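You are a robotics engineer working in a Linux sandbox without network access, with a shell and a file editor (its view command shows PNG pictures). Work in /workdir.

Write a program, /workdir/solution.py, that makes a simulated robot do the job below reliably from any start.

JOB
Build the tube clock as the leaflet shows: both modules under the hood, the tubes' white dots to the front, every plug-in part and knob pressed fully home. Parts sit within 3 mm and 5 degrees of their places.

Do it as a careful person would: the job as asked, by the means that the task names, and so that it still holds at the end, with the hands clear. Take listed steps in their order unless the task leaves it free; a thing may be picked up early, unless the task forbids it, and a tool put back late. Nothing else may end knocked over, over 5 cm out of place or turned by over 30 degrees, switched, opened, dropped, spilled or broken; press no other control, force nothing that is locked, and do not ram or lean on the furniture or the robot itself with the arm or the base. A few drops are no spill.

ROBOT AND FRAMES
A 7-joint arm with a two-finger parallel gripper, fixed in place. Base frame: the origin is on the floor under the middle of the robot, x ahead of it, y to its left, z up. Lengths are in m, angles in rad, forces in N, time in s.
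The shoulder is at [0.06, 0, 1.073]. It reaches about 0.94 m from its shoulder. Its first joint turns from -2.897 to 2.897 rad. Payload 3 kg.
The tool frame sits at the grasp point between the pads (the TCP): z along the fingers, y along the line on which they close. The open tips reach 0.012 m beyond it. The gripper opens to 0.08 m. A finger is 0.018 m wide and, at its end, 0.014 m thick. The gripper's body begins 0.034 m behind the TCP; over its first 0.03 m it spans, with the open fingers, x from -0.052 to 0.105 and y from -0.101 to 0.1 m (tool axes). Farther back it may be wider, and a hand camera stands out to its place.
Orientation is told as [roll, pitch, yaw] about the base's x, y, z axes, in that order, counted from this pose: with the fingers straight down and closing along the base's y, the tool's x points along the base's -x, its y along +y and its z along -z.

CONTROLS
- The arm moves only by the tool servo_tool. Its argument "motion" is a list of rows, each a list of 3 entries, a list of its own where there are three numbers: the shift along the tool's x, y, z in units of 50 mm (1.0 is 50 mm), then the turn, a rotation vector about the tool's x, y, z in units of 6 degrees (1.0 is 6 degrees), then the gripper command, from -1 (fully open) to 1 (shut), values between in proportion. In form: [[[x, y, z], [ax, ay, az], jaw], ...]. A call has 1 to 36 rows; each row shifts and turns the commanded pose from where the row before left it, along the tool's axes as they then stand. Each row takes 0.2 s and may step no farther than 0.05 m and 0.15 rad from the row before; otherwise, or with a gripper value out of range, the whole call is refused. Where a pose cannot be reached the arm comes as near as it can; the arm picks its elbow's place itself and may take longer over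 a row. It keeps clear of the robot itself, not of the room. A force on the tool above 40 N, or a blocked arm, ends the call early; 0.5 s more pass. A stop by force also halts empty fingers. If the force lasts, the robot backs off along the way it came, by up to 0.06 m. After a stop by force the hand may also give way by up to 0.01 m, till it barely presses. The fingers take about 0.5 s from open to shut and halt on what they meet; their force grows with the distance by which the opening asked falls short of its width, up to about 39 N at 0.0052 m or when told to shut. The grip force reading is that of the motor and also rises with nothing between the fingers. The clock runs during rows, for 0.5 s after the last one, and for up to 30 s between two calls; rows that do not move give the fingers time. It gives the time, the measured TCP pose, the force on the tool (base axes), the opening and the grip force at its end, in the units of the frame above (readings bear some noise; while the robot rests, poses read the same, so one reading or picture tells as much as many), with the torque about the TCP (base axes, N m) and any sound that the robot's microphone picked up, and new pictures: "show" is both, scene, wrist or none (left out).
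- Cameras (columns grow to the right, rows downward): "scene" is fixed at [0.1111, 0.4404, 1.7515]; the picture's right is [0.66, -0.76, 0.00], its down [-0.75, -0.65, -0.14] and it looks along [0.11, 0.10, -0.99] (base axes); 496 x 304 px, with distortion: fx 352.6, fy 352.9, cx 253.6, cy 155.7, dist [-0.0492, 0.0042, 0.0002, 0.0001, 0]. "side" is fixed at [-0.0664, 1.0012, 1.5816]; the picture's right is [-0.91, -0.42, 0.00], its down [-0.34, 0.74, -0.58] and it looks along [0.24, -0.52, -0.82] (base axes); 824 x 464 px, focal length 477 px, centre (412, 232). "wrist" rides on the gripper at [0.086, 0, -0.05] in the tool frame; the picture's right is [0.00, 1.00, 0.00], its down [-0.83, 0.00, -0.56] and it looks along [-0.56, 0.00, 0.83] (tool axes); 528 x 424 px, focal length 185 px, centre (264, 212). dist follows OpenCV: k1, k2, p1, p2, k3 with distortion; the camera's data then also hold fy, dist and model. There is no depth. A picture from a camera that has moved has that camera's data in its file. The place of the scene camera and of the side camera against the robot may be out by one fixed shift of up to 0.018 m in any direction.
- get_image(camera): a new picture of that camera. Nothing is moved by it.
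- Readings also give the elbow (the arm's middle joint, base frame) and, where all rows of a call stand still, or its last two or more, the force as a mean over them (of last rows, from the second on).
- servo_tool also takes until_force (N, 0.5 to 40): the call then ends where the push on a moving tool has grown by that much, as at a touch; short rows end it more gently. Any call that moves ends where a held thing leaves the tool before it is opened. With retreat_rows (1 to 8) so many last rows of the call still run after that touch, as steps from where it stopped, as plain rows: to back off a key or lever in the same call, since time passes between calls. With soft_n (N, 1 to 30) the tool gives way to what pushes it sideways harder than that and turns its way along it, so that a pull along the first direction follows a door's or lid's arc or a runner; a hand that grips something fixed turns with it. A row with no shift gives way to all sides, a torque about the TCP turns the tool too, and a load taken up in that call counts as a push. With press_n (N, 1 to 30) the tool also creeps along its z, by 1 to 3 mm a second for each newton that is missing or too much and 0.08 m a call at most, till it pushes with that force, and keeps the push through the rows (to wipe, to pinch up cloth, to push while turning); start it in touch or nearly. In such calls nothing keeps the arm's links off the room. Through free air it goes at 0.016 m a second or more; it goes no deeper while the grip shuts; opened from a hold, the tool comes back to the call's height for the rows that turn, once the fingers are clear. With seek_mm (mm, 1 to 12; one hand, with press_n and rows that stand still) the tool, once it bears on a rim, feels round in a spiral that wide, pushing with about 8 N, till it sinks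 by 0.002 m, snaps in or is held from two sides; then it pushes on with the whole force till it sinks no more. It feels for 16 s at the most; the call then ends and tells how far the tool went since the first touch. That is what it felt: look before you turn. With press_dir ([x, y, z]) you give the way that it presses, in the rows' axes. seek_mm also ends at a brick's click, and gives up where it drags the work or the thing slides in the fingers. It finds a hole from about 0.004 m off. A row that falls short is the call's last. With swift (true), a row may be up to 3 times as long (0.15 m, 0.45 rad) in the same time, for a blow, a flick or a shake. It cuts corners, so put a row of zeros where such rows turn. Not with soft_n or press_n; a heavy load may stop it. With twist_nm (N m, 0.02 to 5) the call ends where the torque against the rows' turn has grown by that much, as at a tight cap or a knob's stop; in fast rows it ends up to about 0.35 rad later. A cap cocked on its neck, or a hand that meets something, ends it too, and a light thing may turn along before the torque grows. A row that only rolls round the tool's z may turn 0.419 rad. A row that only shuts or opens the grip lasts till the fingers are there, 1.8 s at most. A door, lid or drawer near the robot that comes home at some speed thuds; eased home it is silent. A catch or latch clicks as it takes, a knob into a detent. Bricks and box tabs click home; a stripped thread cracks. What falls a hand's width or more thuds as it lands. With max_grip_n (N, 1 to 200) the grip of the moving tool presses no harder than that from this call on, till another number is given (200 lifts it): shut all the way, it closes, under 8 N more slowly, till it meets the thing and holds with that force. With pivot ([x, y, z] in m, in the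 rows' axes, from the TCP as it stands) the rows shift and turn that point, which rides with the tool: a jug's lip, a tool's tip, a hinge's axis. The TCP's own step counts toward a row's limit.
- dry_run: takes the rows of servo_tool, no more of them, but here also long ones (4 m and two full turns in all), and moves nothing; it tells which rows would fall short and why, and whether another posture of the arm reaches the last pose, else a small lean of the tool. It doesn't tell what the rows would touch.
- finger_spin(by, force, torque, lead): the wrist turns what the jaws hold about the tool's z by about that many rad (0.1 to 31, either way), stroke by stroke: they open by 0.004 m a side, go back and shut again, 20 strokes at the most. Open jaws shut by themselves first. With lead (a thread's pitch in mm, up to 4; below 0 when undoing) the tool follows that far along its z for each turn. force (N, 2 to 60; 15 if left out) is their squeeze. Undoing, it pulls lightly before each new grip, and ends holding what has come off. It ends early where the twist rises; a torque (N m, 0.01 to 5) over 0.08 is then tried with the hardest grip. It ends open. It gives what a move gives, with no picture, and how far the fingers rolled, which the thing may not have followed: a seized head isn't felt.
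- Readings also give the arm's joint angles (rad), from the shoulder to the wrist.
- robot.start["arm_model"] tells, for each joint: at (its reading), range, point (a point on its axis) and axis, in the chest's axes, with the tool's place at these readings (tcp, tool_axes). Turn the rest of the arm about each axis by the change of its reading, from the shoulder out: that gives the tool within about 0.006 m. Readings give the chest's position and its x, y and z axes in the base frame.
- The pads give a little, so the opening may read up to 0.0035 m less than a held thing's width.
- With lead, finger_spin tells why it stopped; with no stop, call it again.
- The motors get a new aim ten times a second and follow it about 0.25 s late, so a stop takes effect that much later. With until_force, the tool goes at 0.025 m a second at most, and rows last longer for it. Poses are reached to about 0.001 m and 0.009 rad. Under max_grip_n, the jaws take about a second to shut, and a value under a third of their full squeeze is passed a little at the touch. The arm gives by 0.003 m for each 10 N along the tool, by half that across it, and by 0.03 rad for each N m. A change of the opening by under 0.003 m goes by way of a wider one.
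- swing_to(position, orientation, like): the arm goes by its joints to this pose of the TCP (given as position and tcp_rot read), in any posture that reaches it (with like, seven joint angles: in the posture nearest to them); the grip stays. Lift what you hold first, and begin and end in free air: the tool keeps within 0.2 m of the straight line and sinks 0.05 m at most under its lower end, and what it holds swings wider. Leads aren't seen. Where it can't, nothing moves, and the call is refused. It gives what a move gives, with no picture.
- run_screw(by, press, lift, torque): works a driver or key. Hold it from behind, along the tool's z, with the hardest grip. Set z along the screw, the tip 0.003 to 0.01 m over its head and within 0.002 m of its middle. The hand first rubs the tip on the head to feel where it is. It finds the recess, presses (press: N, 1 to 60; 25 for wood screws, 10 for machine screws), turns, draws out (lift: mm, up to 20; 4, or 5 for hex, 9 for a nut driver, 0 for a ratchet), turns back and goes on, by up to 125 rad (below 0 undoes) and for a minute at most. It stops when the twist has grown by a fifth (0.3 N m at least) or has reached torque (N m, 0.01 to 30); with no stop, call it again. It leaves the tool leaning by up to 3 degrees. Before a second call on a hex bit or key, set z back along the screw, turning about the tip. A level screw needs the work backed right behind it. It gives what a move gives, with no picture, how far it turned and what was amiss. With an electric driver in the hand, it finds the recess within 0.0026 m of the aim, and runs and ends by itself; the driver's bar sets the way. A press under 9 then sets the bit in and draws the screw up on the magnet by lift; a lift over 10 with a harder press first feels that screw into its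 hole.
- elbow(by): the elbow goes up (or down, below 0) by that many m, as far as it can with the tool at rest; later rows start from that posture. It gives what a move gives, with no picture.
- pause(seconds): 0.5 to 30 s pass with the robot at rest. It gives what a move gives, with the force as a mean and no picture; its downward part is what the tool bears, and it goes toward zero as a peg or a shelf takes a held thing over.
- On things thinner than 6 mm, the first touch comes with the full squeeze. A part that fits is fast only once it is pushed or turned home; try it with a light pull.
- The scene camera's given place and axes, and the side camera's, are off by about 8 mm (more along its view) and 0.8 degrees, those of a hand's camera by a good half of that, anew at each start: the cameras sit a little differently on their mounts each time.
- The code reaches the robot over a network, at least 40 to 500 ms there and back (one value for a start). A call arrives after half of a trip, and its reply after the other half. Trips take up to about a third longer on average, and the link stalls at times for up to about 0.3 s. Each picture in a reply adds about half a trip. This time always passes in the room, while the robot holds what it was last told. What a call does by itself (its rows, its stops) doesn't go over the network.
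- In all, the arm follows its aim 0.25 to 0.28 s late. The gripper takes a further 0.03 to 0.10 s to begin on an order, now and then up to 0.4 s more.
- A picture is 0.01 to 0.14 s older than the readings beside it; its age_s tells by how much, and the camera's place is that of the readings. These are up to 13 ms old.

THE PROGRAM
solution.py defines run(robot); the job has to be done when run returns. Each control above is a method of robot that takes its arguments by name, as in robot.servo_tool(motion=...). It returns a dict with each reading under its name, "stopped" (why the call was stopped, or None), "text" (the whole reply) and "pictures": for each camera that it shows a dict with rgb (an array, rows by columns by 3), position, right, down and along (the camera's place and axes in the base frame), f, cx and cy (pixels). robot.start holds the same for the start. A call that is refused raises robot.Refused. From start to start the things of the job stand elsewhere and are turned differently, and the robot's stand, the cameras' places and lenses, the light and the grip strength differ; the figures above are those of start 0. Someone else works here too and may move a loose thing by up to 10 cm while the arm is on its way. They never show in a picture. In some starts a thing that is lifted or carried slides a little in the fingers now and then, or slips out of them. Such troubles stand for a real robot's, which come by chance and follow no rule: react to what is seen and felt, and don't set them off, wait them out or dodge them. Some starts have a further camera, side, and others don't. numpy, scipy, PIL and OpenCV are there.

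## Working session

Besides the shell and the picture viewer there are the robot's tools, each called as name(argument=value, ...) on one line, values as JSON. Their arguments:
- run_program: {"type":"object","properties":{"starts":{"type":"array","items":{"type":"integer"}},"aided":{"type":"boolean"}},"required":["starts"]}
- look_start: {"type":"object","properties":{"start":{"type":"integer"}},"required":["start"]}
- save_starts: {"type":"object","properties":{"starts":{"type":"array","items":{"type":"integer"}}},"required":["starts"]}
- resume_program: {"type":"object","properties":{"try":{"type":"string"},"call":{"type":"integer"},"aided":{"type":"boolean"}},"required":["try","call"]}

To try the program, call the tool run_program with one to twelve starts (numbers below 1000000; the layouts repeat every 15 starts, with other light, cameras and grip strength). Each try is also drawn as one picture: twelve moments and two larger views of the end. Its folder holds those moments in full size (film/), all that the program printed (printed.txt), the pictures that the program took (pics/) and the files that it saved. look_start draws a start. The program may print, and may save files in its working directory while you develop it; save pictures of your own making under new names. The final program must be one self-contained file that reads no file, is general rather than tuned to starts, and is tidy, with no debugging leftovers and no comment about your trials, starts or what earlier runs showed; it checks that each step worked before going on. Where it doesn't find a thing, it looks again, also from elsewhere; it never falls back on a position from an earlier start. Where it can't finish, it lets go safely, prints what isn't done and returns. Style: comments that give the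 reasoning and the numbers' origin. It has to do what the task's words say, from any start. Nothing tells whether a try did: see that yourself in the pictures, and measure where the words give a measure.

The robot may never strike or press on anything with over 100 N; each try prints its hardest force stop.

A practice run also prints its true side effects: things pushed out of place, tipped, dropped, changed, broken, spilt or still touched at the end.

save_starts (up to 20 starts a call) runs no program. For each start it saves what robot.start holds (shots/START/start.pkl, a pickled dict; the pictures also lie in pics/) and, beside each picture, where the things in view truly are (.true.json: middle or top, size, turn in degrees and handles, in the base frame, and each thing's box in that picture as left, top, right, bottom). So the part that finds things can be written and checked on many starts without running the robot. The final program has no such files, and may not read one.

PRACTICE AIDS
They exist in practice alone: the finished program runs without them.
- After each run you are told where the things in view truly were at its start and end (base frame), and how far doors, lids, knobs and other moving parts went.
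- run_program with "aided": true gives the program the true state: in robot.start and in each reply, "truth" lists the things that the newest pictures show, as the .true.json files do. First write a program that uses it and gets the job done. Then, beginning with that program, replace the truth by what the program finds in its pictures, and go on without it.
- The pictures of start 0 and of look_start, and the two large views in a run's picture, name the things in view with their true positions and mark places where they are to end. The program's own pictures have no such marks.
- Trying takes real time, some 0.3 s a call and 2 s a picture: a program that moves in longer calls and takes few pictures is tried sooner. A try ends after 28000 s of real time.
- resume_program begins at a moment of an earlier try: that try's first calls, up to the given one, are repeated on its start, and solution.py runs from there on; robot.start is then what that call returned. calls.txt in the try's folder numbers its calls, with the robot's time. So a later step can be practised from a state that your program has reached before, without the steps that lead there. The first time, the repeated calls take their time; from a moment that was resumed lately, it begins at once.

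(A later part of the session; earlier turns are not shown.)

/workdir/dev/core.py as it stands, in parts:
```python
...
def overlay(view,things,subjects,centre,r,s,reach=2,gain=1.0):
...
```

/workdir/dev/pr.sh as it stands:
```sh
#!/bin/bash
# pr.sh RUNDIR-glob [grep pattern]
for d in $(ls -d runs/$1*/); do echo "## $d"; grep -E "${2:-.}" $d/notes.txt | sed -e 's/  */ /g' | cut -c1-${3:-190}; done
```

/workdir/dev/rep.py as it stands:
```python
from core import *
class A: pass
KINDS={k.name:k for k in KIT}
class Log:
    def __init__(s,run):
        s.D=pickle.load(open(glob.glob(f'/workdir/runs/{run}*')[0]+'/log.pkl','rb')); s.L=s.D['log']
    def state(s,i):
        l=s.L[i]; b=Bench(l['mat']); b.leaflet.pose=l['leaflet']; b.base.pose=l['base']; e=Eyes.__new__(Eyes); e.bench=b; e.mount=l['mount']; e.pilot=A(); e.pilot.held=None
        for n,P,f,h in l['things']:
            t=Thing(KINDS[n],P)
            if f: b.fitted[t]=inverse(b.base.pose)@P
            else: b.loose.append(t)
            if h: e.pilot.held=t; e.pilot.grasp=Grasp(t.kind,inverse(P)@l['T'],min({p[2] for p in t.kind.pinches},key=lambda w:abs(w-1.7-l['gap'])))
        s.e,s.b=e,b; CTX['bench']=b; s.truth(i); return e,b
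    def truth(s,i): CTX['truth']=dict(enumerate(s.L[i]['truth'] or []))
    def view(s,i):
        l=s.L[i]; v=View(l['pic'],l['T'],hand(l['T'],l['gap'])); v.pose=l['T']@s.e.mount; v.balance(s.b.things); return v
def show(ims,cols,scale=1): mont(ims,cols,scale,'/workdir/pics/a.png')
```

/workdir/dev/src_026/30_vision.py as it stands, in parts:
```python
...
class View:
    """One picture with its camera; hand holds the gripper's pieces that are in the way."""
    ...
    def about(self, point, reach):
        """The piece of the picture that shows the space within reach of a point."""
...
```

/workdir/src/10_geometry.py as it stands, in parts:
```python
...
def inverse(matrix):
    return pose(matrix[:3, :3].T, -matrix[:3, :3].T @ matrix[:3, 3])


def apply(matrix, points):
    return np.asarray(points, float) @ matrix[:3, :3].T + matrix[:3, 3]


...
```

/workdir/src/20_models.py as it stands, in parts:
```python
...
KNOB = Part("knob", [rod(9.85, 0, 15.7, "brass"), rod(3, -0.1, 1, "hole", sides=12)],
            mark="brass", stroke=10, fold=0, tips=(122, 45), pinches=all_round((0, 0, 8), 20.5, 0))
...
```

run_program(starts=[150,151,153,155,156,157,158,159,160,162,163,154], aided=true)

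```text
start 150: the program ran to its end; ended at 865 s after 449 calls; force stops 0; side effects: none; picture: runs/030_start150/film.png
truly, at the start (base frame, m): clock hood middle [0.198, 0.509, 0.766], turned -45.0 degrees; blue power module middle [0.346, 0.339, 0.762], turned -45.0 degrees; purple timer module middle [0.028, 0.658, 0.762], turned -45.0 degrees; number tube middle [0.085, 0.82, 0.786], turned -45.0 degrees; number tube middle [0.134, 0.771, 0.786], turned -45.0 degrees; number tube middle [0.46, 0.445, 0.786], turned -45.0 degrees; number tube middle [0.469, 0.35, 0.761], turned 154.0 degrees; colon lamp middle [-0.07, 0.79, 0.769], turned -20.0 degrees; brass knob middle [0.017, 0.775, 0.758], turned -27.0 degrees; brass knob middle [0.444, 0.356, 0.758], turned -103.0 degrees; clock board middle [0.247, 0.559, 0.75], turned -45.0 degrees; clock base middle [0.29, 0.601, 0.783], turned -45.0 degrees
truly, at the end (base frame, m): clock hood middle [0.29, 0.601, 0.788], turned -45.0 degrees; blue power module middle [0.211, 0.68, 0.786], turned -45.0 degrees; purple timer module middle [0.369, 0.522, 0.786], turned -45.0 degrees; number tube middle [0.239, 0.652, 0.831], turned -46.0 degrees; number tube middle [0.341, 0.55, 0.83], turned -44.0 degrees; number tube middle [0.266, 0.625, 0.83], turned -45.0 degrees; number tube middle [0.314, 0.577, 0.83], turned -45.0 degrees; colon lamp middle [0.29, 0.601, 0.825], turned 136.0 degrees; brass knob middle [0.188, 0.703, 0.814], turned 1.0 degrees; brass knob middle [0.392, 0.499, 0.814], turned 179.0 degrees; clock base middle [0.29, 0.601, 0.783], turned -45.0 degrees; clock board middle [0.248, 0.559, 0.75], turned -45.0 degrees; clock leaflet middle [0.463, 0.795, 0.873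], turned -49.0 degrees
The clock is built.

start 151: the program ran to its end; ended at 3183 s after 1476 calls; force stops 0; side effects: none; picture: runs/030_start151/film.png
truly, at the start (base frame, m): clock hood middle [0.269, 0.368, 0.766], turned -45.0 degrees; blue power module middle [0.417, 0.198, 0.762], turned -45.0 degrees; purple timer module middle [0.099, 0.516, 0.762], turned -45.0 degrees; number tube middle [0.156, 0.679, 0.786], turned -45.0 degrees; number tube middle [0.205, 0.629, 0.786], turned -45.0 degrees; number tube middle [0.53, 0.304, 0.786], turned -45.0 degrees; number tube middle [0.58, 0.255, 0.786], turned -45.0 degrees; colon lamp middle [0.12, 0.637, 0.779], turned -89.0 degrees; brass knob middle [0.092, 0.615, 0.758], turned -45.0 degrees; brass knob middle [0.495, 0.212, 0.758], turned -45.0 degrees; clock base middle [0.361, 0.46, 0.783], turned -45.0 degrees; clock board middle [0.318, 0.417, 0.75], turned -45.0 degrees
truly, at the end (base frame, m): clock hood middle [0.361, 0.46, 0.788], turned -45.0 degrees; blue power module middle [0.281, 0.538, 0.786], turned -45.0 degrees; purple timer module middle [0.441, 0.38, 0.786], turned -45.0 degrees; number tube middle [0.31, 0.51, 0.83], turned -45.0 degrees; number tube middle [0.412, 0.409, 0.83], turned -43.0 degrees; number tube middle [0.385, 0.435, 0.83], turned -45.0 degrees; number tube middle [0.337, 0.483, 0.83], turned -45.0 degrees; colon lamp middle [0.361, 0.459, 0.825], turned -44.0 degrees; brass knob middle [0.259, 0.56, 0.814], turned -155.0 degrees; brass knob middle [0.015, 0.565, 0.758], turned 173.0 degrees; clock board middle [0.319, 0.417, 0.75], turned -45.0 degrees; clock base middle [0.361, 0.459, 0.783], turned -45.0 degrees
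Setback: a swing fell short: the held thing left the tool; the commanded pose is now the measured one.
Setback: the knob does not go in.
Setback: the knob does not go in.
Setback: the knob does not go in.
Setback: the knob does not go in.
Setback: the knob does not go in.
Setback: a swing fell short: the held thing left the tool; the commanded pose is now the measured one.
Setback: the knob does not go in.
Setback: the knob is not in the hand.
Setback: the knob does not go in.
Setback: the knob does not go in.
Setback: a swing fell short: the held thing left the tool; the commanded pose is now the measured one.
Setback: the knob does not go in.
Setback: the knob does not go in.
Setback: the knob has slid by 5 mm and swung by 2 degrees.
Setback: the knob does not go in.
Setback: a swing fell short: the held thing left the tool; the commanded pose is now the measured one.
Setback: the knob does not go in.
Setback: the knob does not go in.
Setback: the knob does not go in.
Setback: a swing fell short: the held thing left the tool; the commanded pose is now the measured one.
Setback: the knob does not go in.
Setback: the knob does not go in.
Setback: the knob does not go in.
Not done: 1 x knob.

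start 153: the program ran to its end; ended at 959 s after 435 calls; force stops 0; side effects: none; picture: runs/030_start153/film.png
truly, at the start (base frame, m): clock hood middle [0.269, 0.368, 0.766], turned -45.0 degrees; blue power module middle [0.417, 0.198, 0.762], turned -45.0 degrees; purple timer module middle [0.099, 0.516, 0.762], turned -45.0 degrees; number tube middle [0.173, 0.688, 0.784], turned -168.0 degrees; number tube middle [0.206, 0.655, 0.784], turned 18.0 degrees; number tube middle [0.53, 0.304, 0.786], turned -45.0 degrees; number tube middle [0.586, 0.275, 0.784], turned 120.0 degrees; colon lamp middle [0.443, 0.482, 0.779], turned -153.0 degrees; brass knob middle [0.092, 0.615, 0.758], turned -45.0 degrees; brass knob middle [0.515, 0.214, 0.758], turned 47.0 degrees; clock board middle [0.318, 0.417, 0.75], turned -45.0 degrees; clock base middle [0.361, 0.46, 0.783], turned -45.0 degrees
truly, at the end (base frame, m): clock hood middle [0.361, 0.459, 0.788], turned -45.0 degrees; blue power module middle [0.282, 0.539, 0.786], turned -44.0 degrees; purple timer module middle [0.44, 0.381, 0.786], turned -45.0 degrees; number tube middle [0.31, 0.511, 0.831], turned -44.0 degrees; number tube middle [0.412, 0.409, 0.83], turned -45.0 degrees; number tube middle [0.337, 0.484, 0.83], turned -45.0 degrees; number tube middle [0.385, 0.436, 0.83], turned -47.0 degrees; colon lamp middle [0.361, 0.46, 0.825], turned -45.0 degrees; brass knob middle [0.259, 0.562, 0.814], turned 10.0 degrees; brass knob middle [0.462, 0.358, 0.814], turned 80.0 degrees; clock base middle [0.361, 0.46, 0.783], turned -45.0 degrees; clock board middle [0.318, 0.417, 0.75], turned -45.0 degrees; clock leaflet middle [0.606, 0.632, 0.873], turned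 -62.0 degrees
The clock is built.

start 155: the program ran to its end; ended at 735 s after 386 calls; force stops 0; side effects: none; picture: runs/030_start155/film.png
truly, at the start (base frame, m): clock hood middle [0.269, 0.509, 0.766], turned -45.0 degrees; blue power module middle [0.417, 0.339, 0.762], turned -45.0 degrees; purple timer module middle [0.099, 0.658, 0.762], turned -45.0 degrees; number tube middle [0.156, 0.82, 0.786], turned -45.0 degrees; number tube middle [0.205, 0.771, 0.786], turned -45.0 degrees; number tube middle [0.53, 0.445, 0.786], turned -45.0 degrees; number tube middle [0.614, 0.439, 0.761], turned -35.0 degrees; colon lamp middle [0.03, 0.646, 0.779], turned -127.0 degrees; brass knob middle [0.092, 0.757, 0.758], turned -45.0 degrees; brass knob middle [0.479, 0.358, 0.758], turned -2.0 degrees
truly, at the end (base frame, m): clock hood middle [0.361, 0.601, 0.788], turned -45.0 degrees; blue power module middle [0.281, 0.68, 0.786], turned -45.0 degrees; purple timer module middle [0.44, 0.522, 0.786], turned -45.0 degrees; number tube middle [0.31, 0.652, 0.83], turned -45.0 degrees; number tube middle [0.411, 0.55, 0.83], turned -45.0 degrees; number tube middle [0.336, 0.625, 0.831], turned -45.0 degrees; number tube middle [0.384, 0.577, 0.831], turned -44.0 degrees; colon lamp middle [0.36, 0.601, 0.825], turned 135.0 degrees; brass knob middle [0.259, 0.703, 0.814], turned -141.0 degrees; brass knob middle [0.462, 0.499, 0.814], turned 26.0 degrees; clock base middle [0.361, 0.601, 0.783], turned -45.0 degrees; clock board middle [0.318, 0.559, 0.75], turned -45.0 degrees; clock leaflet middle [0.544, 0.773, 0.873], turned -40.0 degrees
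The clock is built.

start 156: the program ran to its end; ended at 722 s after 418 calls; force stops 0; side effects: none; picture: runs/030_start156/film.png
truly, at the start (base frame, m): clock hood middle [0.198, 0.509, 0.766], turned -45.0 degrees; blue power module middle [0.346, 0.339, 0.762], turned -45.0 degrees; purple timer module middle [0.028, 0.658, 0.762], turned -45.0 degrees; number tube middle [0.085, 0.82, 0.786], turned -45.0 degrees; number tube middle [0.159, 0.77, 0.784], turned 71.0 degrees; number tube middle [0.46, 0.445, 0.786], turned -45.0 degrees; number tube middle [0.509, 0.396, 0.786], turned -45.0 degrees; colon lamp middle [0.305, 0.684, 0.779], turned -165.0 degrees; brass knob middle [0.021, 0.757, 0.758], turned -45.0 degrees; brass knob middle [0.421, 0.376, 0.758], turned 128.0 degrees; clock base middle [0.29, 0.601, 0.783], turned -45.0 degrees; clock board middle [0.247, 0.559, 0.75], turned -45.0 degrees; clock leaflet middle [0.503, 0.794, 0.873], turned -58.0 degrees
truly, at the end (base frame, m): clock hood middle [0.29, 0.601, 0.788], turned -45.0 degrees; blue power module middle [0.211, 0.68, 0.786], turned -45.0 degrees; purple timer module middle [0.369, 0.522, 0.786], turned -45.0 degrees; number tube middle [0.239, 0.652, 0.831], turned -46.0 degrees; number tube middle [0.341, 0.55, 0.83], turned -44.0 degrees; number tube middle [0.314, 0.577, 0.83], turned -44.0 degrees; number tube middle [0.266, 0.625, 0.83], turned -46.0 degrees; colon lamp middle [0.29, 0.601, 0.825], turned 135.0 degrees; brass knob middle [0.188, 0.703, 0.814], turned 166.0 degrees; brass knob middle [0.392, 0.499, 0.814], turned -67.0 degrees; clock base middle [0.29, 0.601, 0.783], turned -45.0 degrees; clock board middle [0.248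, 0.559, 0.75], turned -45.0 degrees; clock leaflet middle [0.503, 0.794, 0.873], turned -58.0 degrees
The clock is built.

start 157: the program ran to its end; ended at 715 s after 365 calls; force stops 0; side effects: none; picture: runs/030_start157/film.png
truly, at the start (base frame, m): clock hood middle [0.233, 0.332, 0.766], turned -45.0 degrees; blue power module middle [0.382, 0.163, 0.762], turned -45.0 degrees; purple timer module middle [0.064, 0.481, 0.762], turned -45.0 degrees; number tube middle [0.12, 0.643, 0.786], turned -45.0 degrees; number tube middle [0.17, 0.594, 0.786], turned -45.0 degrees; number tube middle [0.495, 0.269, 0.786], turned -45.0 degrees; number tube middle [0.544, 0.219, 0.786], turned -45.0 degrees; colon lamp middle [0.31, 0.558, 0.779], turned 6.0 degrees; brass knob middle [0.043, 0.586, 0.758], turned -14.0 degrees; brass knob middle [0.46, 0.177, 0.758], turned -45.0 degrees; clock board middle [0.283, 0.382, 0.75], turned -45.0 degrees
truly, at the end (base frame, m): clock hood middle [0.325, 0.425, 0.788], turned -45.0 degrees; blue power module middle [0.246, 0.504, 0.786], turned -45.0 degrees; purple timer module middle [0.404, 0.345, 0.786], turned -45.0 degrees; number tube middle [0.274, 0.475, 0.83], turned -45.0 degrees; number tube middle [0.376, 0.374, 0.83], turned -45.0 degrees; number tube middle [0.349, 0.4, 0.831], turned -46.0 degrees; number tube middle [0.301, 0.448, 0.83], turned -45.0 degrees; colon lamp middle [0.325, 0.424, 0.825], turned 135.0 degrees; brass knob middle [0.223, 0.526, 0.814], turned 29.0 degrees; brass knob middle [0.427, 0.322, 0.814], turned -32.0 degrees; clock base middle [0.325, 0.424, 0.783], turned -45.0 degrees; clock board middle [0.283, 0.382, 0.75], turned -45.0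 degrees; clock leaflet middle [0.571, 0.577, 0.873], turned -44.0 degrees
The clock is built.

start 158: the program ran to its end; ended at 918 s after 539 calls; force stops 0; side effects: none; picture: runs/030_start158/film.png
truly, at the start (base frame, m): clock hood middle [0.163, 0.474, 0.766], turned -45.0 degrees; blue power module middle [0.331, 0.313, 0.76], turned -149.0 degrees; purple timer module middle [0.001, 0.655, 0.76], turned -83.0 degrees; number tube middle [0.093, 0.825, 0.761], turned -54.0 degrees; number tube middle [0.099, 0.735, 0.786], turned -45.0 degrees; number tube middle [0.424, 0.41, 0.786], turned -45.0 degrees; number tube middle [0.474, 0.361, 0.786], turned -45.0 degrees; colon lamp middle [0.077, 0.663, 0.779], turned 141.0 degrees; brass knob middle [-0.013, 0.73, 0.758], turned -36.0 degrees; brass knob middle [0.389, 0.318, 0.758], turned -45.0 degrees; clock board middle [0.212, 0.523, 0.75], turned -45.0 degrees; clock base middle [0.255, 0.566, 0.783], turned -45.0 degrees
truly, at the end (base frame, m): clock hood middle [0.254, 0.566, 0.788], turned -45.0 degrees; blue power module middle [0.175, 0.645, 0.786], turned -45.0 degrees; purple timer module middle [0.334, 0.487, 0.786], turned -45.0 degrees; number tube middle [0.278, 0.542, 0.831], turned -46.0 degrees; number tube middle [0.204, 0.617, 0.831], turned -46.0 degrees; number tube middle [0.23, 0.59, 0.83], turned -45.0 degrees; number tube middle [0.305, 0.515, 0.83], turned -45.0 degrees; colon lamp middle [0.254, 0.566, 0.825], turned 135.0 degrees; brass knob middle [0.153, 0.668, 0.814], turned 21.0 degrees; brass knob middle [0.356, 0.464, 0.814], turned 11.0 degrees; clock base middle [0.254, 0.566, 0.783], turned -45.0 degrees; clock board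 middle [0.212, 0.523, 0.75], turned -45.0 degrees; clock leaflet middle [0.441, 0.766, 0.873], turned -37.0 degrees
Setback: the number tube has slid by 1 mm and swung by 11 degrees.
The clock is built.

start 159: the program ran to its end; ended at 776 s after 438 calls; force stops 0; side effects: none; picture: runs/030_start159/film.png
truly, at the start (base frame, m): clock hood middle [0.269, 0.438, 0.766], turned -45.0 degrees; blue power module middle [0.429, 0.304, 0.76], turned -50.0 degrees; purple timer module middle [0.119, 0.582, 0.761], turned 25.0 degrees; number tube middle [0.156, 0.75, 0.786], turned -45.0 degrees; number tube middle [0.205, 0.7, 0.786], turned -45.0 degrees; number tube middle [0.53, 0.375, 0.786], turned -45.0 degrees; number tube middle [0.58, 0.325, 0.786], turned -45.0 degrees; colon lamp middle [0.191, 0.421, 0.779], turned -153.0 degrees; brass knob middle [0.092, 0.686, 0.758], turned -45.0 degrees; brass knob middle [0.495, 0.283, 0.758], turned -45.0 degrees
truly, at the end (base frame, m): clock hood middle [0.36, 0.531, 0.788], turned -45.0 degrees; blue power module middle [0.281, 0.61, 0.786], turned -45.0 degrees; purple timer module middle [0.44, 0.451, 0.786], turned -44.0 degrees; number tube middle [0.309, 0.581, 0.83], turned -45.0 degrees; number tube middle [0.411, 0.479, 0.831], turned -44.0 degrees; number tube middle [0.384, 0.506, 0.83], turned -45.0 degrees; number tube middle [0.336, 0.555, 0.83], turned -46.0 degrees; colon lamp middle [0.36, 0.53, 0.825], turned 134.0 degrees; brass knob middle [0.259, 0.632, 0.814], turned 12.0 degrees; brass knob middle [0.462, 0.428, 0.814], turned -154.0 degrees; clock base middle [0.36, 0.53, 0.783], turned -45.0 degrees; clock board middle [0.318, 0.488, 0.75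], turned -45.0 degrees; clock leaflet middle [0.551, 0.703, 0.873], turned -40.0 degrees
The clock is built.

start 160: the program ran to its end; ended at 807 s after 417 calls; force stops 0; side effects: none; picture: runs/030_start160/film.png
truly, at the start (base frame, m): clock hood middle [0.269, 0.438, 0.766], turned -45.0 degrees; blue power module middle [0.417, 0.269, 0.762], turned -45.0 degrees; purple timer module middle [0.099, 0.587, 0.762], turned -45.0 degrees; number tube middle [0.156, 0.75, 0.786], turned -45.0 degrees; number tube middle [0.205, 0.7, 0.786], turned -45.0 degrees; number tube middle [0.53, 0.375, 0.786], turned -45.0 degrees; number tube middle [0.529, 0.3, 0.761], turned -61.0 degrees; colon lamp middle [0.057, 0.651, 0.779], turned -63.0 degrees; brass knob middle [0.092, 0.686, 0.758], turned -45.0 degrees; brass knob middle [0.479, 0.283, 0.758], turned -93.0 degrees
truly, at the end (base frame, m): clock hood middle [0.359, 0.529, 0.788], turned -44.0 degrees; blue power module middle [0.28, 0.608, 0.786], turned -45.0 degrees; purple timer module middle [0.439, 0.45, 0.786], turned -45.0 degrees; number tube middle [0.308, 0.579, 0.831], turned -44.0 degrees; number tube middle [0.411, 0.478, 0.831], turned -45.0 degrees; number tube middle [0.335, 0.553, 0.83], turned -44.0 degrees; number tube middle [0.384, 0.505, 0.831], turned -45.0 degrees; colon lamp middle [0.359, 0.529, 0.825], turned 135.0 degrees; brass knob middle [0.257, 0.63, 0.814], turned 178.0 degrees; brass knob middle [0.462, 0.427, 0.814], turned -63.0 degrees; clock base middle [0.36, 0.529, 0.783], turned -45.0 degrees; clock board middle [0.318, 0.488, 0.75], turned -45.0 degrees; clock leaflet middle [0.504, 0.756, 0.873], turned -53.0 degrees
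Setback: something has been moved.
The clock is built.

start 162: the program ran to its end; ended at 862 s after 408 calls; force stops 0; side effects: none; picture: runs/030_start162/film.png
truly, at the start (base frame, m): clock hood middle [0.269, 0.368, 0.766], turned -45.0 degrees; blue power module middle [0.417, 0.198, 0.762], turned -45.0 degrees; purple timer module middle [0.103, 0.541, 0.76], turned -167.0 degrees; number tube middle [0.156, 0.679, 0.786], turned -45.0 degrees; number tube middle [0.205, 0.629, 0.786], turned -45.0 degrees; number tube middle [0.531, 0.304, 0.786], turned -45.0 degrees; number tube middle [0.558, 0.304, 0.761], turned 26.0 degrees; colon lamp middle [0.192, 0.365, 0.779], turned -89.0 degrees; brass knob middle [0.092, 0.615, 0.758], turned -45.0 degrees; brass knob middle [0.495, 0.212, 0.758], turned -45.0 degrees; clock base middle [0.361, 0.46, 0.783], turned -45.0 degrees; clock board middle [0.318, 0.417, 0.75], turned -45.0 degrees; clock leaflet middle [0.55, 0.667, 0.873], turned -61.0 degrees
truly, at the end (base frame, m): clock hood middle [0.36, 0.459, 0.788], turned -45.0 degrees; blue power module middle [0.281, 0.539, 0.786], turned -45.0 degrees; purple timer module middle [0.44, 0.38, 0.786], turned -45.0 degrees; number tube middle [0.31, 0.511, 0.831], turned -44.0 degrees; number tube middle [0.411, 0.409, 0.831], turned -45.0 degrees; number tube middle [0.336, 0.484, 0.83], turned -45.0 degrees; number tube middle [0.385, 0.435, 0.831], turned -44.0 degrees; colon lamp middle [0.361, 0.46, 0.825], turned 136.0 degrees; brass knob middle [0.259, 0.561, 0.814], turned 11.0 degrees; brass knob middle [0.462, 0.358, 0.814], turned -15.0 degrees; clock base middle [0.361, 0.46, 0.783], turned -45.0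 degrees; clock board middle [0.318, 0.417, 0.75], turned -45.0 degrees; clock leaflet middle [0.55, 0.667, 0.873], turned -61.0 degrees
Setback: the knob is not in the hand.
The clock is built.

start 163: the program ran to its end; ended at 847 s after 484 calls; force stops 0; side effects: none; picture: runs/030_start163/film.png
truly, at the start (base frame, m): clock hood middle [0.339, 0.438, 0.766], turned -45.0 degrees; blue power module middle [0.494, 0.256, 0.763], turned 43.0 degrees; purple timer module middle [0.17, 0.587, 0.762], turned -45.0 degrees; number tube middle [0.284, 0.736, 0.761], turned -103.0 degrees; number tube middle [0.276, 0.7, 0.786], turned -45.0 degrees; number tube middle [0.601, 0.375, 0.786], turned -45.0 degrees; number tube middle [0.651, 0.325, 0.786], turned -45.0 degrees; colon lamp middle [0.259, 0.602, 0.779], turned 38.0 degrees; brass knob middle [0.163, 0.686, 0.758], turned -45.0 degrees; brass knob middle [0.566, 0.283, 0.758], turned -45.0 degrees
truly, at the end (base frame, m): clock hood middle [0.431, 0.531, 0.788], turned -45.0 degrees; blue power module middle [0.352, 0.609, 0.786], turned -45.0 degrees; purple timer module middle [0.511, 0.451, 0.786], turned -45.0 degrees; number tube middle [0.456, 0.506, 0.831], turned -44.0 degrees; number tube middle [0.38, 0.581, 0.83], turned -45.0 degrees; number tube middle [0.408, 0.554, 0.83], turned -45.0 degrees; number tube middle [0.483, 0.48, 0.831], turned -46.0 degrees; colon lamp middle [0.431, 0.53, 0.825], turned 135.0 degrees; brass knob middle [0.33, 0.632, 0.814], turned 164.0 degrees; brass knob middle [0.534, 0.429, 0.814], turned 65.0 degrees; clock base middle [0.432, 0.53, 0.783], turned -45.0 degrees; clock board middle [0.389, 0.488, 0.75],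 turned -45.0 degrees; clock leaflet middle [0.659, 0.664, 0.873], turned -51.0 degrees
The clock is built.

start 154: the program ran to its end; ended at 842 s after 457 calls; force stops 0; side effects: none; picture: runs/030_start154/film.png
truly, at the start (base frame, m): clock hood middle [0.233, 0.474, 0.766], turned -45.0 degrees; blue power module middle [0.378, 0.325, 0.76], turned 47.0 degrees; purple timer module middle [0.087, 0.642, 0.76], turned 7.0 degrees; number tube middle [0.12, 0.785, 0.786], turned -45.0 degrees; number tube middle [0.17, 0.735, 0.786], turned -45.0 degrees; number tube middle [0.46, 0.436, 0.774], turned 155.0 degrees; number tube middle [0.556, 0.435, 0.761], turned 31.0 degrees; colon lamp middle [0.112, 0.718, 0.779], turned 8.0 degrees; brass knob middle [0.057, 0.721, 0.758], turned -45.0 degrees; brass knob middle [0.462, 0.344, 0.758], turned -5.0 degrees
truly, at the end (base frame, m): clock hood middle [0.325, 0.566, 0.788], turned -45.0 degrees; blue power module middle [0.246, 0.645, 0.786], turned -45.0 degrees; purple timer module middle [0.404, 0.487, 0.786], turned -45.0 degrees; number tube middle [0.274, 0.617, 0.83], turned -45.0 degrees; number tube middle [0.376, 0.515, 0.83], turned -43.0 degrees; number tube middle [0.301, 0.59, 0.83], turned -46.0 degrees; number tube middle [0.349, 0.542, 0.83], turned -45.0 degrees; colon lamp middle [0.325, 0.566, 0.825], turned 134.0 degrees; brass knob middle [0.223, 0.667, 0.814], turned -96.0 degrees; brass knob middle [0.427, 0.464, 0.814], turned 4.0 degrees; clock base middle [0.325, 0.566, 0.783], turned -45.0 degrees; clock board middle [0.283, 0.523, 0.75], turned -45.0 degrees; clock leaflet middle [0.604, 0.672, 0.873], turned -29.0 degrees
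The clock is built.
```

```bash
cd /workdir; dev/pr.sh 030_start151 'SETBACK|plug <knob|put right|fine <knob|detail|pressed|touch' 170 | awk '/fell short/{f=1} f' | head -n 48; dev/pr.sh 030_start151 'fine <knob|detail' 170 | tail -n 44 | cut -d' ' -f2- | paste - -; dev/pr.sh 030_start162 'SETBACK|fine <knob|detail' | tail -n 4
```

```text
656/371/73 SETBACK a swing fell short: the held thing left the tool; the comman (143.4 59.3 120.3) (0.1 -0.5 0.1) 0.00
701/393/83 detail 0.00 -12.80
701/393/83 fine <knob (190.2 55.4 0.5) t0.0 y110.0 err(0.07 -0.49 0.47) t180 y186> True
701/393/83 plug <knob (190.2 55.4 0.5) t0.0 y110.0 err(0.07 -0.49 0.47) t180 y186> [cost 10.6 tcp(-0.7 -2.5 17.7) tilt 15 (y95 t15 o36 c1.1) -> (143.8 60.1 56) t0 (y45 t1
728/410/85 touch 0 0.42 10.79
730/411/85 pressed 0.57 10.70 (-1.2 -1.1 9.1) (-0.01 -0.02 -0.01) []
747/412/85 pressed 1.29 10.60 (-0.1 -0.3 7.8) (-0.03 0.06 -0.05) []
752/418/86 touch 0 0.71 10.76
754/419/86 pressed 0.44 10.67 (-1.2 -1.1 9.1) (0.02 0.01 0.01) []
771/420/86 pressed 1.09 10.87 (-0.1 -0.1 7.7) (-0.01 0.04 0) []
771/420/86 SETBACK the knob does not go in (144.1 59.7 83.9) (-0.1 -0.1 7.7) 19.40
806/439/93 put right <knob (233.4 -82.2 184.3) t15.0 y-5.5 err(0.4 -0.3 -0.9) t165 y71> [cost 3.3 tcp(-0.4 -1.9 17) tilt 15 held -> (-320 -110 0.1) t0 (y105 t15 o36 c0.0)
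839/453/97 detail 0.00 -15.65
839/453/97 fine <knob (-319.9 -109.7 0.4) t0.0 y71.3 err(-0.2 0.5 0.3) t180 y196> True
839/453/97 plug <knob (-319.9 -109.7 0.4) t0.0 y71.3 err(-0.2 0.5 0.3) t180 y196> [cost 8.8 tcp(0 0 14) tilt 0 (y11 t0 o36 c0.0) -> (143.8 60.2 56) t0 (y45 t0 o36 c6.0)]
870/472/99 touch 0 0.66 10.44
873/473/99 pressed 0.43 10.34 (-1 -0.8 8.8) (-0.01 0 -0.01) []
890/474/99 pressed 0.83 9.54 (-0.1 0.1 7.7) (0.03 0.03 0.01) []
896/481/100 touch 0 0.83 10.29
898/482/100 pressed 0.78 10.09 (-1.5 0.1 9.2) (-0.03 -0.01 -0.02) []
915/483/100 pressed 1.63 10.19 (-0.1 0.2 7.6) (0.02 0.03 0.02) []
915/483/100 SETBACK the knob does not go in (141.9 61.4 79.4) (-0.1 0.2 7.6) 19.60
949/502/107 put right <knob (271.2 -87.4 188.6) t1.3 y65.3 err(0.3 -0.4 -0.5) t177 y202> [cost 2.2 tcp(0 -0.2 13.2) tilt 1 held -> (-319.8 -110 0.8) t1 (y90 t0 o36 c0.0)]
982/515/111 detail 0.00 -15.65
982/515/111 fine <knob (-319.6 -109.9 0.3) t0.0 y94.6 err(0.06 0.34 0.22) t180 y-74> True
982/515/111 plug <knob (-319.6 -109.9 0.3) t0.0 y94.6 err(0.06 0.34 0.22) t180 y-74> [cost 10.8 tcp(0 0 14) tilt 0 (y-145 t0 o36 c0.0) -> (144.1 60.1 56) t0 (y45 t0 o36 c
1009/534/113 touch 0 1.31 10.33
1012/535/113 pressed 1.58 10.13 (-1.2 -0.4 9.2) (-0.03 0 -0.01) []
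1028/536/113 pressed 1.65 10.03 (-0.1 0.4 7.6) (0.01 -0.01 -0.01) []
1035/543/114 touch 0 1.66 10.57
1037/544/114 pressed 1.32 10.27 (-1.7 -0.4 8.9) (-0.01 0 0.01) []
1054/545/114 pressed 1.68 9.97 (-0.3 0.2 7.6) (0.03 0.06 -0.01) []
1054/545/114 SETBACK the knob does not go in (142.4 61.4 79.3) (-0.3 0.2 7.6) 20.40
1088/563/121 put right <knob (204.1 -56.8 187.8) t2.3 y-165.2 err(-0.44 0.41 0.33) t174 y26> [cost 4.2 tcp(0.4 0.4 13.3) tilt 2 held -> (-319.7 -110 0.7) t2 (y90 t0 o36 c
1122/579/125 detail 0.00 -15.61
1122/579/125 fine <knob (-319 -109.7 0.4) t0.0 y102.2 err(-0.02 -0.19 0.34) t180 y162> True
1122/579/125 plug <knob (-319 -109.7 0.4) t0.0 y102.2 err(-0.02 -0.19 0.34) t180 y162> [cost 12.8 tcp(0 0 14) tilt 0 (y42 t0 o36 c0.0) -> (143.8 60.5 56) t0 (y45 t0 o36 c
1150/596/127 touch 0 0.43 10.42
1153/597/127 pressed 0.49 10.22 (-1.2 -0.9 8.8) (0.01 -0.02 -0.01) []
1169/598/127 pressed 1.48 9.72 (-0.2 0.4 7.6) (0.04 -0.01 0) []
1175/604/128 touch 0 0.87 10.24
1177/605/128 pressed 0.56 10.04 (-1.4 -1.1 8.9) (0 0.02 0) []
1194/606/128 pressed 1.74 10.04 (-0.1 0.2 7.7) (0.02 0 0.02) []
1194/606/128 SETBACK the knob does not go in (141.7 60.5 80.3) (-0.1 0.2 7.7) 19.60
1226/623/135 put right <knob (234.4 -79.4 187.4) t1.4 y40.1 err(0.09 0.16 -0.36) t176 y105> [cost 5.4 tcp(-0.2 -0.3 14.2) tilt 1 held -> (-320 -110 0.1) t0 (y90 t1 o36 c4
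1262/639/139 detail 0.00 -15.65
1262/639/139 fine <knob (-319 -109.8 0.4) t0.0 y95.0 err(0 -0.28 0.37) t180 y215> True
1262/639/139 plug <knob (-319 -109.8 0.4) t0.0 y95.0 err(0 -0.28 0.37) t180 y215> [cost 14.8 tcp(0 0 14) tilt 0 (y65 t0 o36 c0.0) -> (144 60.1 56) t0 (y45 t0 o36 c12.0)]
detail 3.23 -5.30	detail 6.66 -8.51
detail 3.04 -5.75	detail 6.06 -8.84
detail 3.18 -5.28	detail 6.59 -8.53
detail 0.00 -12.80	fine <knob (190.2 55.4 0.5) t0.0 y110.0 err(0.07 -0.49 0.47) t180 y186> True
detail 0.00 -15.65	fine <knob (-319.9 -109.7 0.4) t0.0 y71.3 err(-0.2 0.5 0.3) t180 y196> True
detail 0.00 -15.65	fine <knob (-319.6 -109.9 0.3) t0.0 y94.6 err(0.06 0.34 0.22) t180 y-74> True
detail 0.00 -15.61	fine <knob (-319 -109.7 0.4) t0.0 y102.2 err(-0.02 -0.19 0.34) t180 y162> True
detail 0.00 -15.65	fine <knob (-319 -109.8 0.4) t0.0 y95.0 err(0 -0.28 0.37) t180 y215> True
detail 0.00 -15.60	fine <knob (-319.5 -108.7 0.3) t0.0 y92.9 err(0.16 0.13 0.25) t180 y-110> True
detail 0.00 -12.78	fine <knob (-321.7 -108.1 0.4) t0.0 y98.6 err(0.1 -0.01 0.31) t180 y-90> True
detail 0.00 -15.50	fine <knob (-320.5 -109.6 0.4) t0.0 y-11.8 err(-0.16 -0.08 0.33) t180 y179> True
detail 0.00 -12.72	fine <knob (-320.8 -109.8 0.4) t0.0 y56.6 err(-0.41 -0.32 0.31) t180 y166> True
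detail 0.00 -15.61	fine <knob (-319.5 -109.9 0.5) t0.0 y99.7 err(0.21 0.36 0.46) t180 y-72> True
detail 0.00 -12.87	fine <knob (255 -37.5 0.5) t0.0 y72.6 err(-0.16 -0.1 0.4) t180 y159> True
detail 0.00 -15.60	fine <knob (-319.6 -110.3 0.3) t0.0 y74.3 err(0.1 -0.05 0.23) t180 y57> True
detail 0.00 -12.71	fine <knob (-161.2 -89.3 0.6) t0.0 y80.5 err(0.09 -0.32 0.49) t180 y-56> True
detail 0.00 -15.58	fine <knob (-320.8 -110.2 0.4) t0.0 y88.7 err(0.27 -0.03 0.31) t180 y0> True
detail 0.00 -15.62	fine <knob (-320.3 -110.3 0.5) t0.0 y91.9 err(-0.7 -0.1 0.5) t180 y-109> True
detail 0.00 -12.85	fine <knob (155.2 -29.1 0.7) t0.0 y78.7 err(0.4 -0.2 0.6) t180 y-115> True
detail 0.00 -15.64	fine <knob (-319.9 -110.1 0.3) t0.0 y93.8 err(-0.21 0.15 0.24) t180 y-2> True
detail 0.00 -15.58	fine <knob (-320.6 -109.7 0.2) t0.0 y89.3 err(-0.18 -0.18 0.09) t180 y174> True
detail 0.00 -15.61	fine <knob (-319 -109.9 0.3) t0.0 y78.8 err(-0.05 -0.35 0.27) t180 y218> True
645/296/65 detail 6.45 -7.46
711/331/69 SETBACK the knob is not in the hand (-299.1 -19.3 101.7) (0.4 0.1 0) 0.00
767/356/79 detail 0.00 -15.71
767/356/79 fine <knob (-304.5 -19.6 0.3) t0.0 y80.0 err(0.06 -0.48 0.22) t0 y0> True
```

```bash
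cd /workdir/dev; cat > t37.py <<'EOF'
# collect knob inspections: (run, view index, pose, true tilt)
from rep import *
import re
out=[]
for d in sorted(glob.glob('/workdir/runs/03[0-9]*')):
    L=Log(d.split('/')[-1])
    for line in open(d+'/notes.txt'):
        m=re.match(r'\d+/\d+/(\d+) +fine <knob \((.*?)\) .*err\(.*?\) t(\d+)',line)
        if m:
            i=int(m[1]); p=np.array(m[2].split(),float)
            if i>=len(L.L): continue
            e,b=L.state(i); t=min((t for t in b.things if t.kind is KNOB),key=lambda t:np.linalg.norm((inverse(b.mat.pose)@t.pose)[:3,3]-p))
            vs=[]
            for k in range(i-3,i):
                v=L.view(k).about(t.middle,40); v.rgb=v.rgb.copy(); v.hand=[]; vs.append(v.__dict__)
            out.append((d[-12:],i,t.pose,int(m[3]),vs))
pickle.dump(out,open('knobs.pkl','wb')); print(len(out),[o[3] for o in out])
EOF
python3 t37.py; cat > t38.py <<'EOF'
from rep import *
def load():
    K=pickle.load(open('knobs.pkl','rb')); out=[]
    for d,i,P,tilt,vs in K:
        V=[]
        for x in vs: v=View.__new__(View); v.__dict__=x; V.append(v)
        out.append((d,i,P,tilt,V))
    return out
if __name__=='__main__':
    K=load(); ims=[]
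    for d,i,P,tilt,V in [k for k in K if k[3]>90][::5]+[k for k in K if k[3]<90][::3][:8]:
        ims+=[overlay(v,[],[],apply(P,(0,0,8)),20,5.5) for v in V]
    show(ims,6)
EOF
python3 t38.py
```

```text
44 [0, 0, 0, 0, 180, 180, 180, 180, 180, 180, 180, 180, 180, 180, 180, 180, 180, 180, 180, 180, 180, 180, 0, 0, 0, 0, 0, 0, 0, 0, 0, 0, 0, 0, 0, 0, 0, 0, 0, 0, 0, 0, 0, 0]
```

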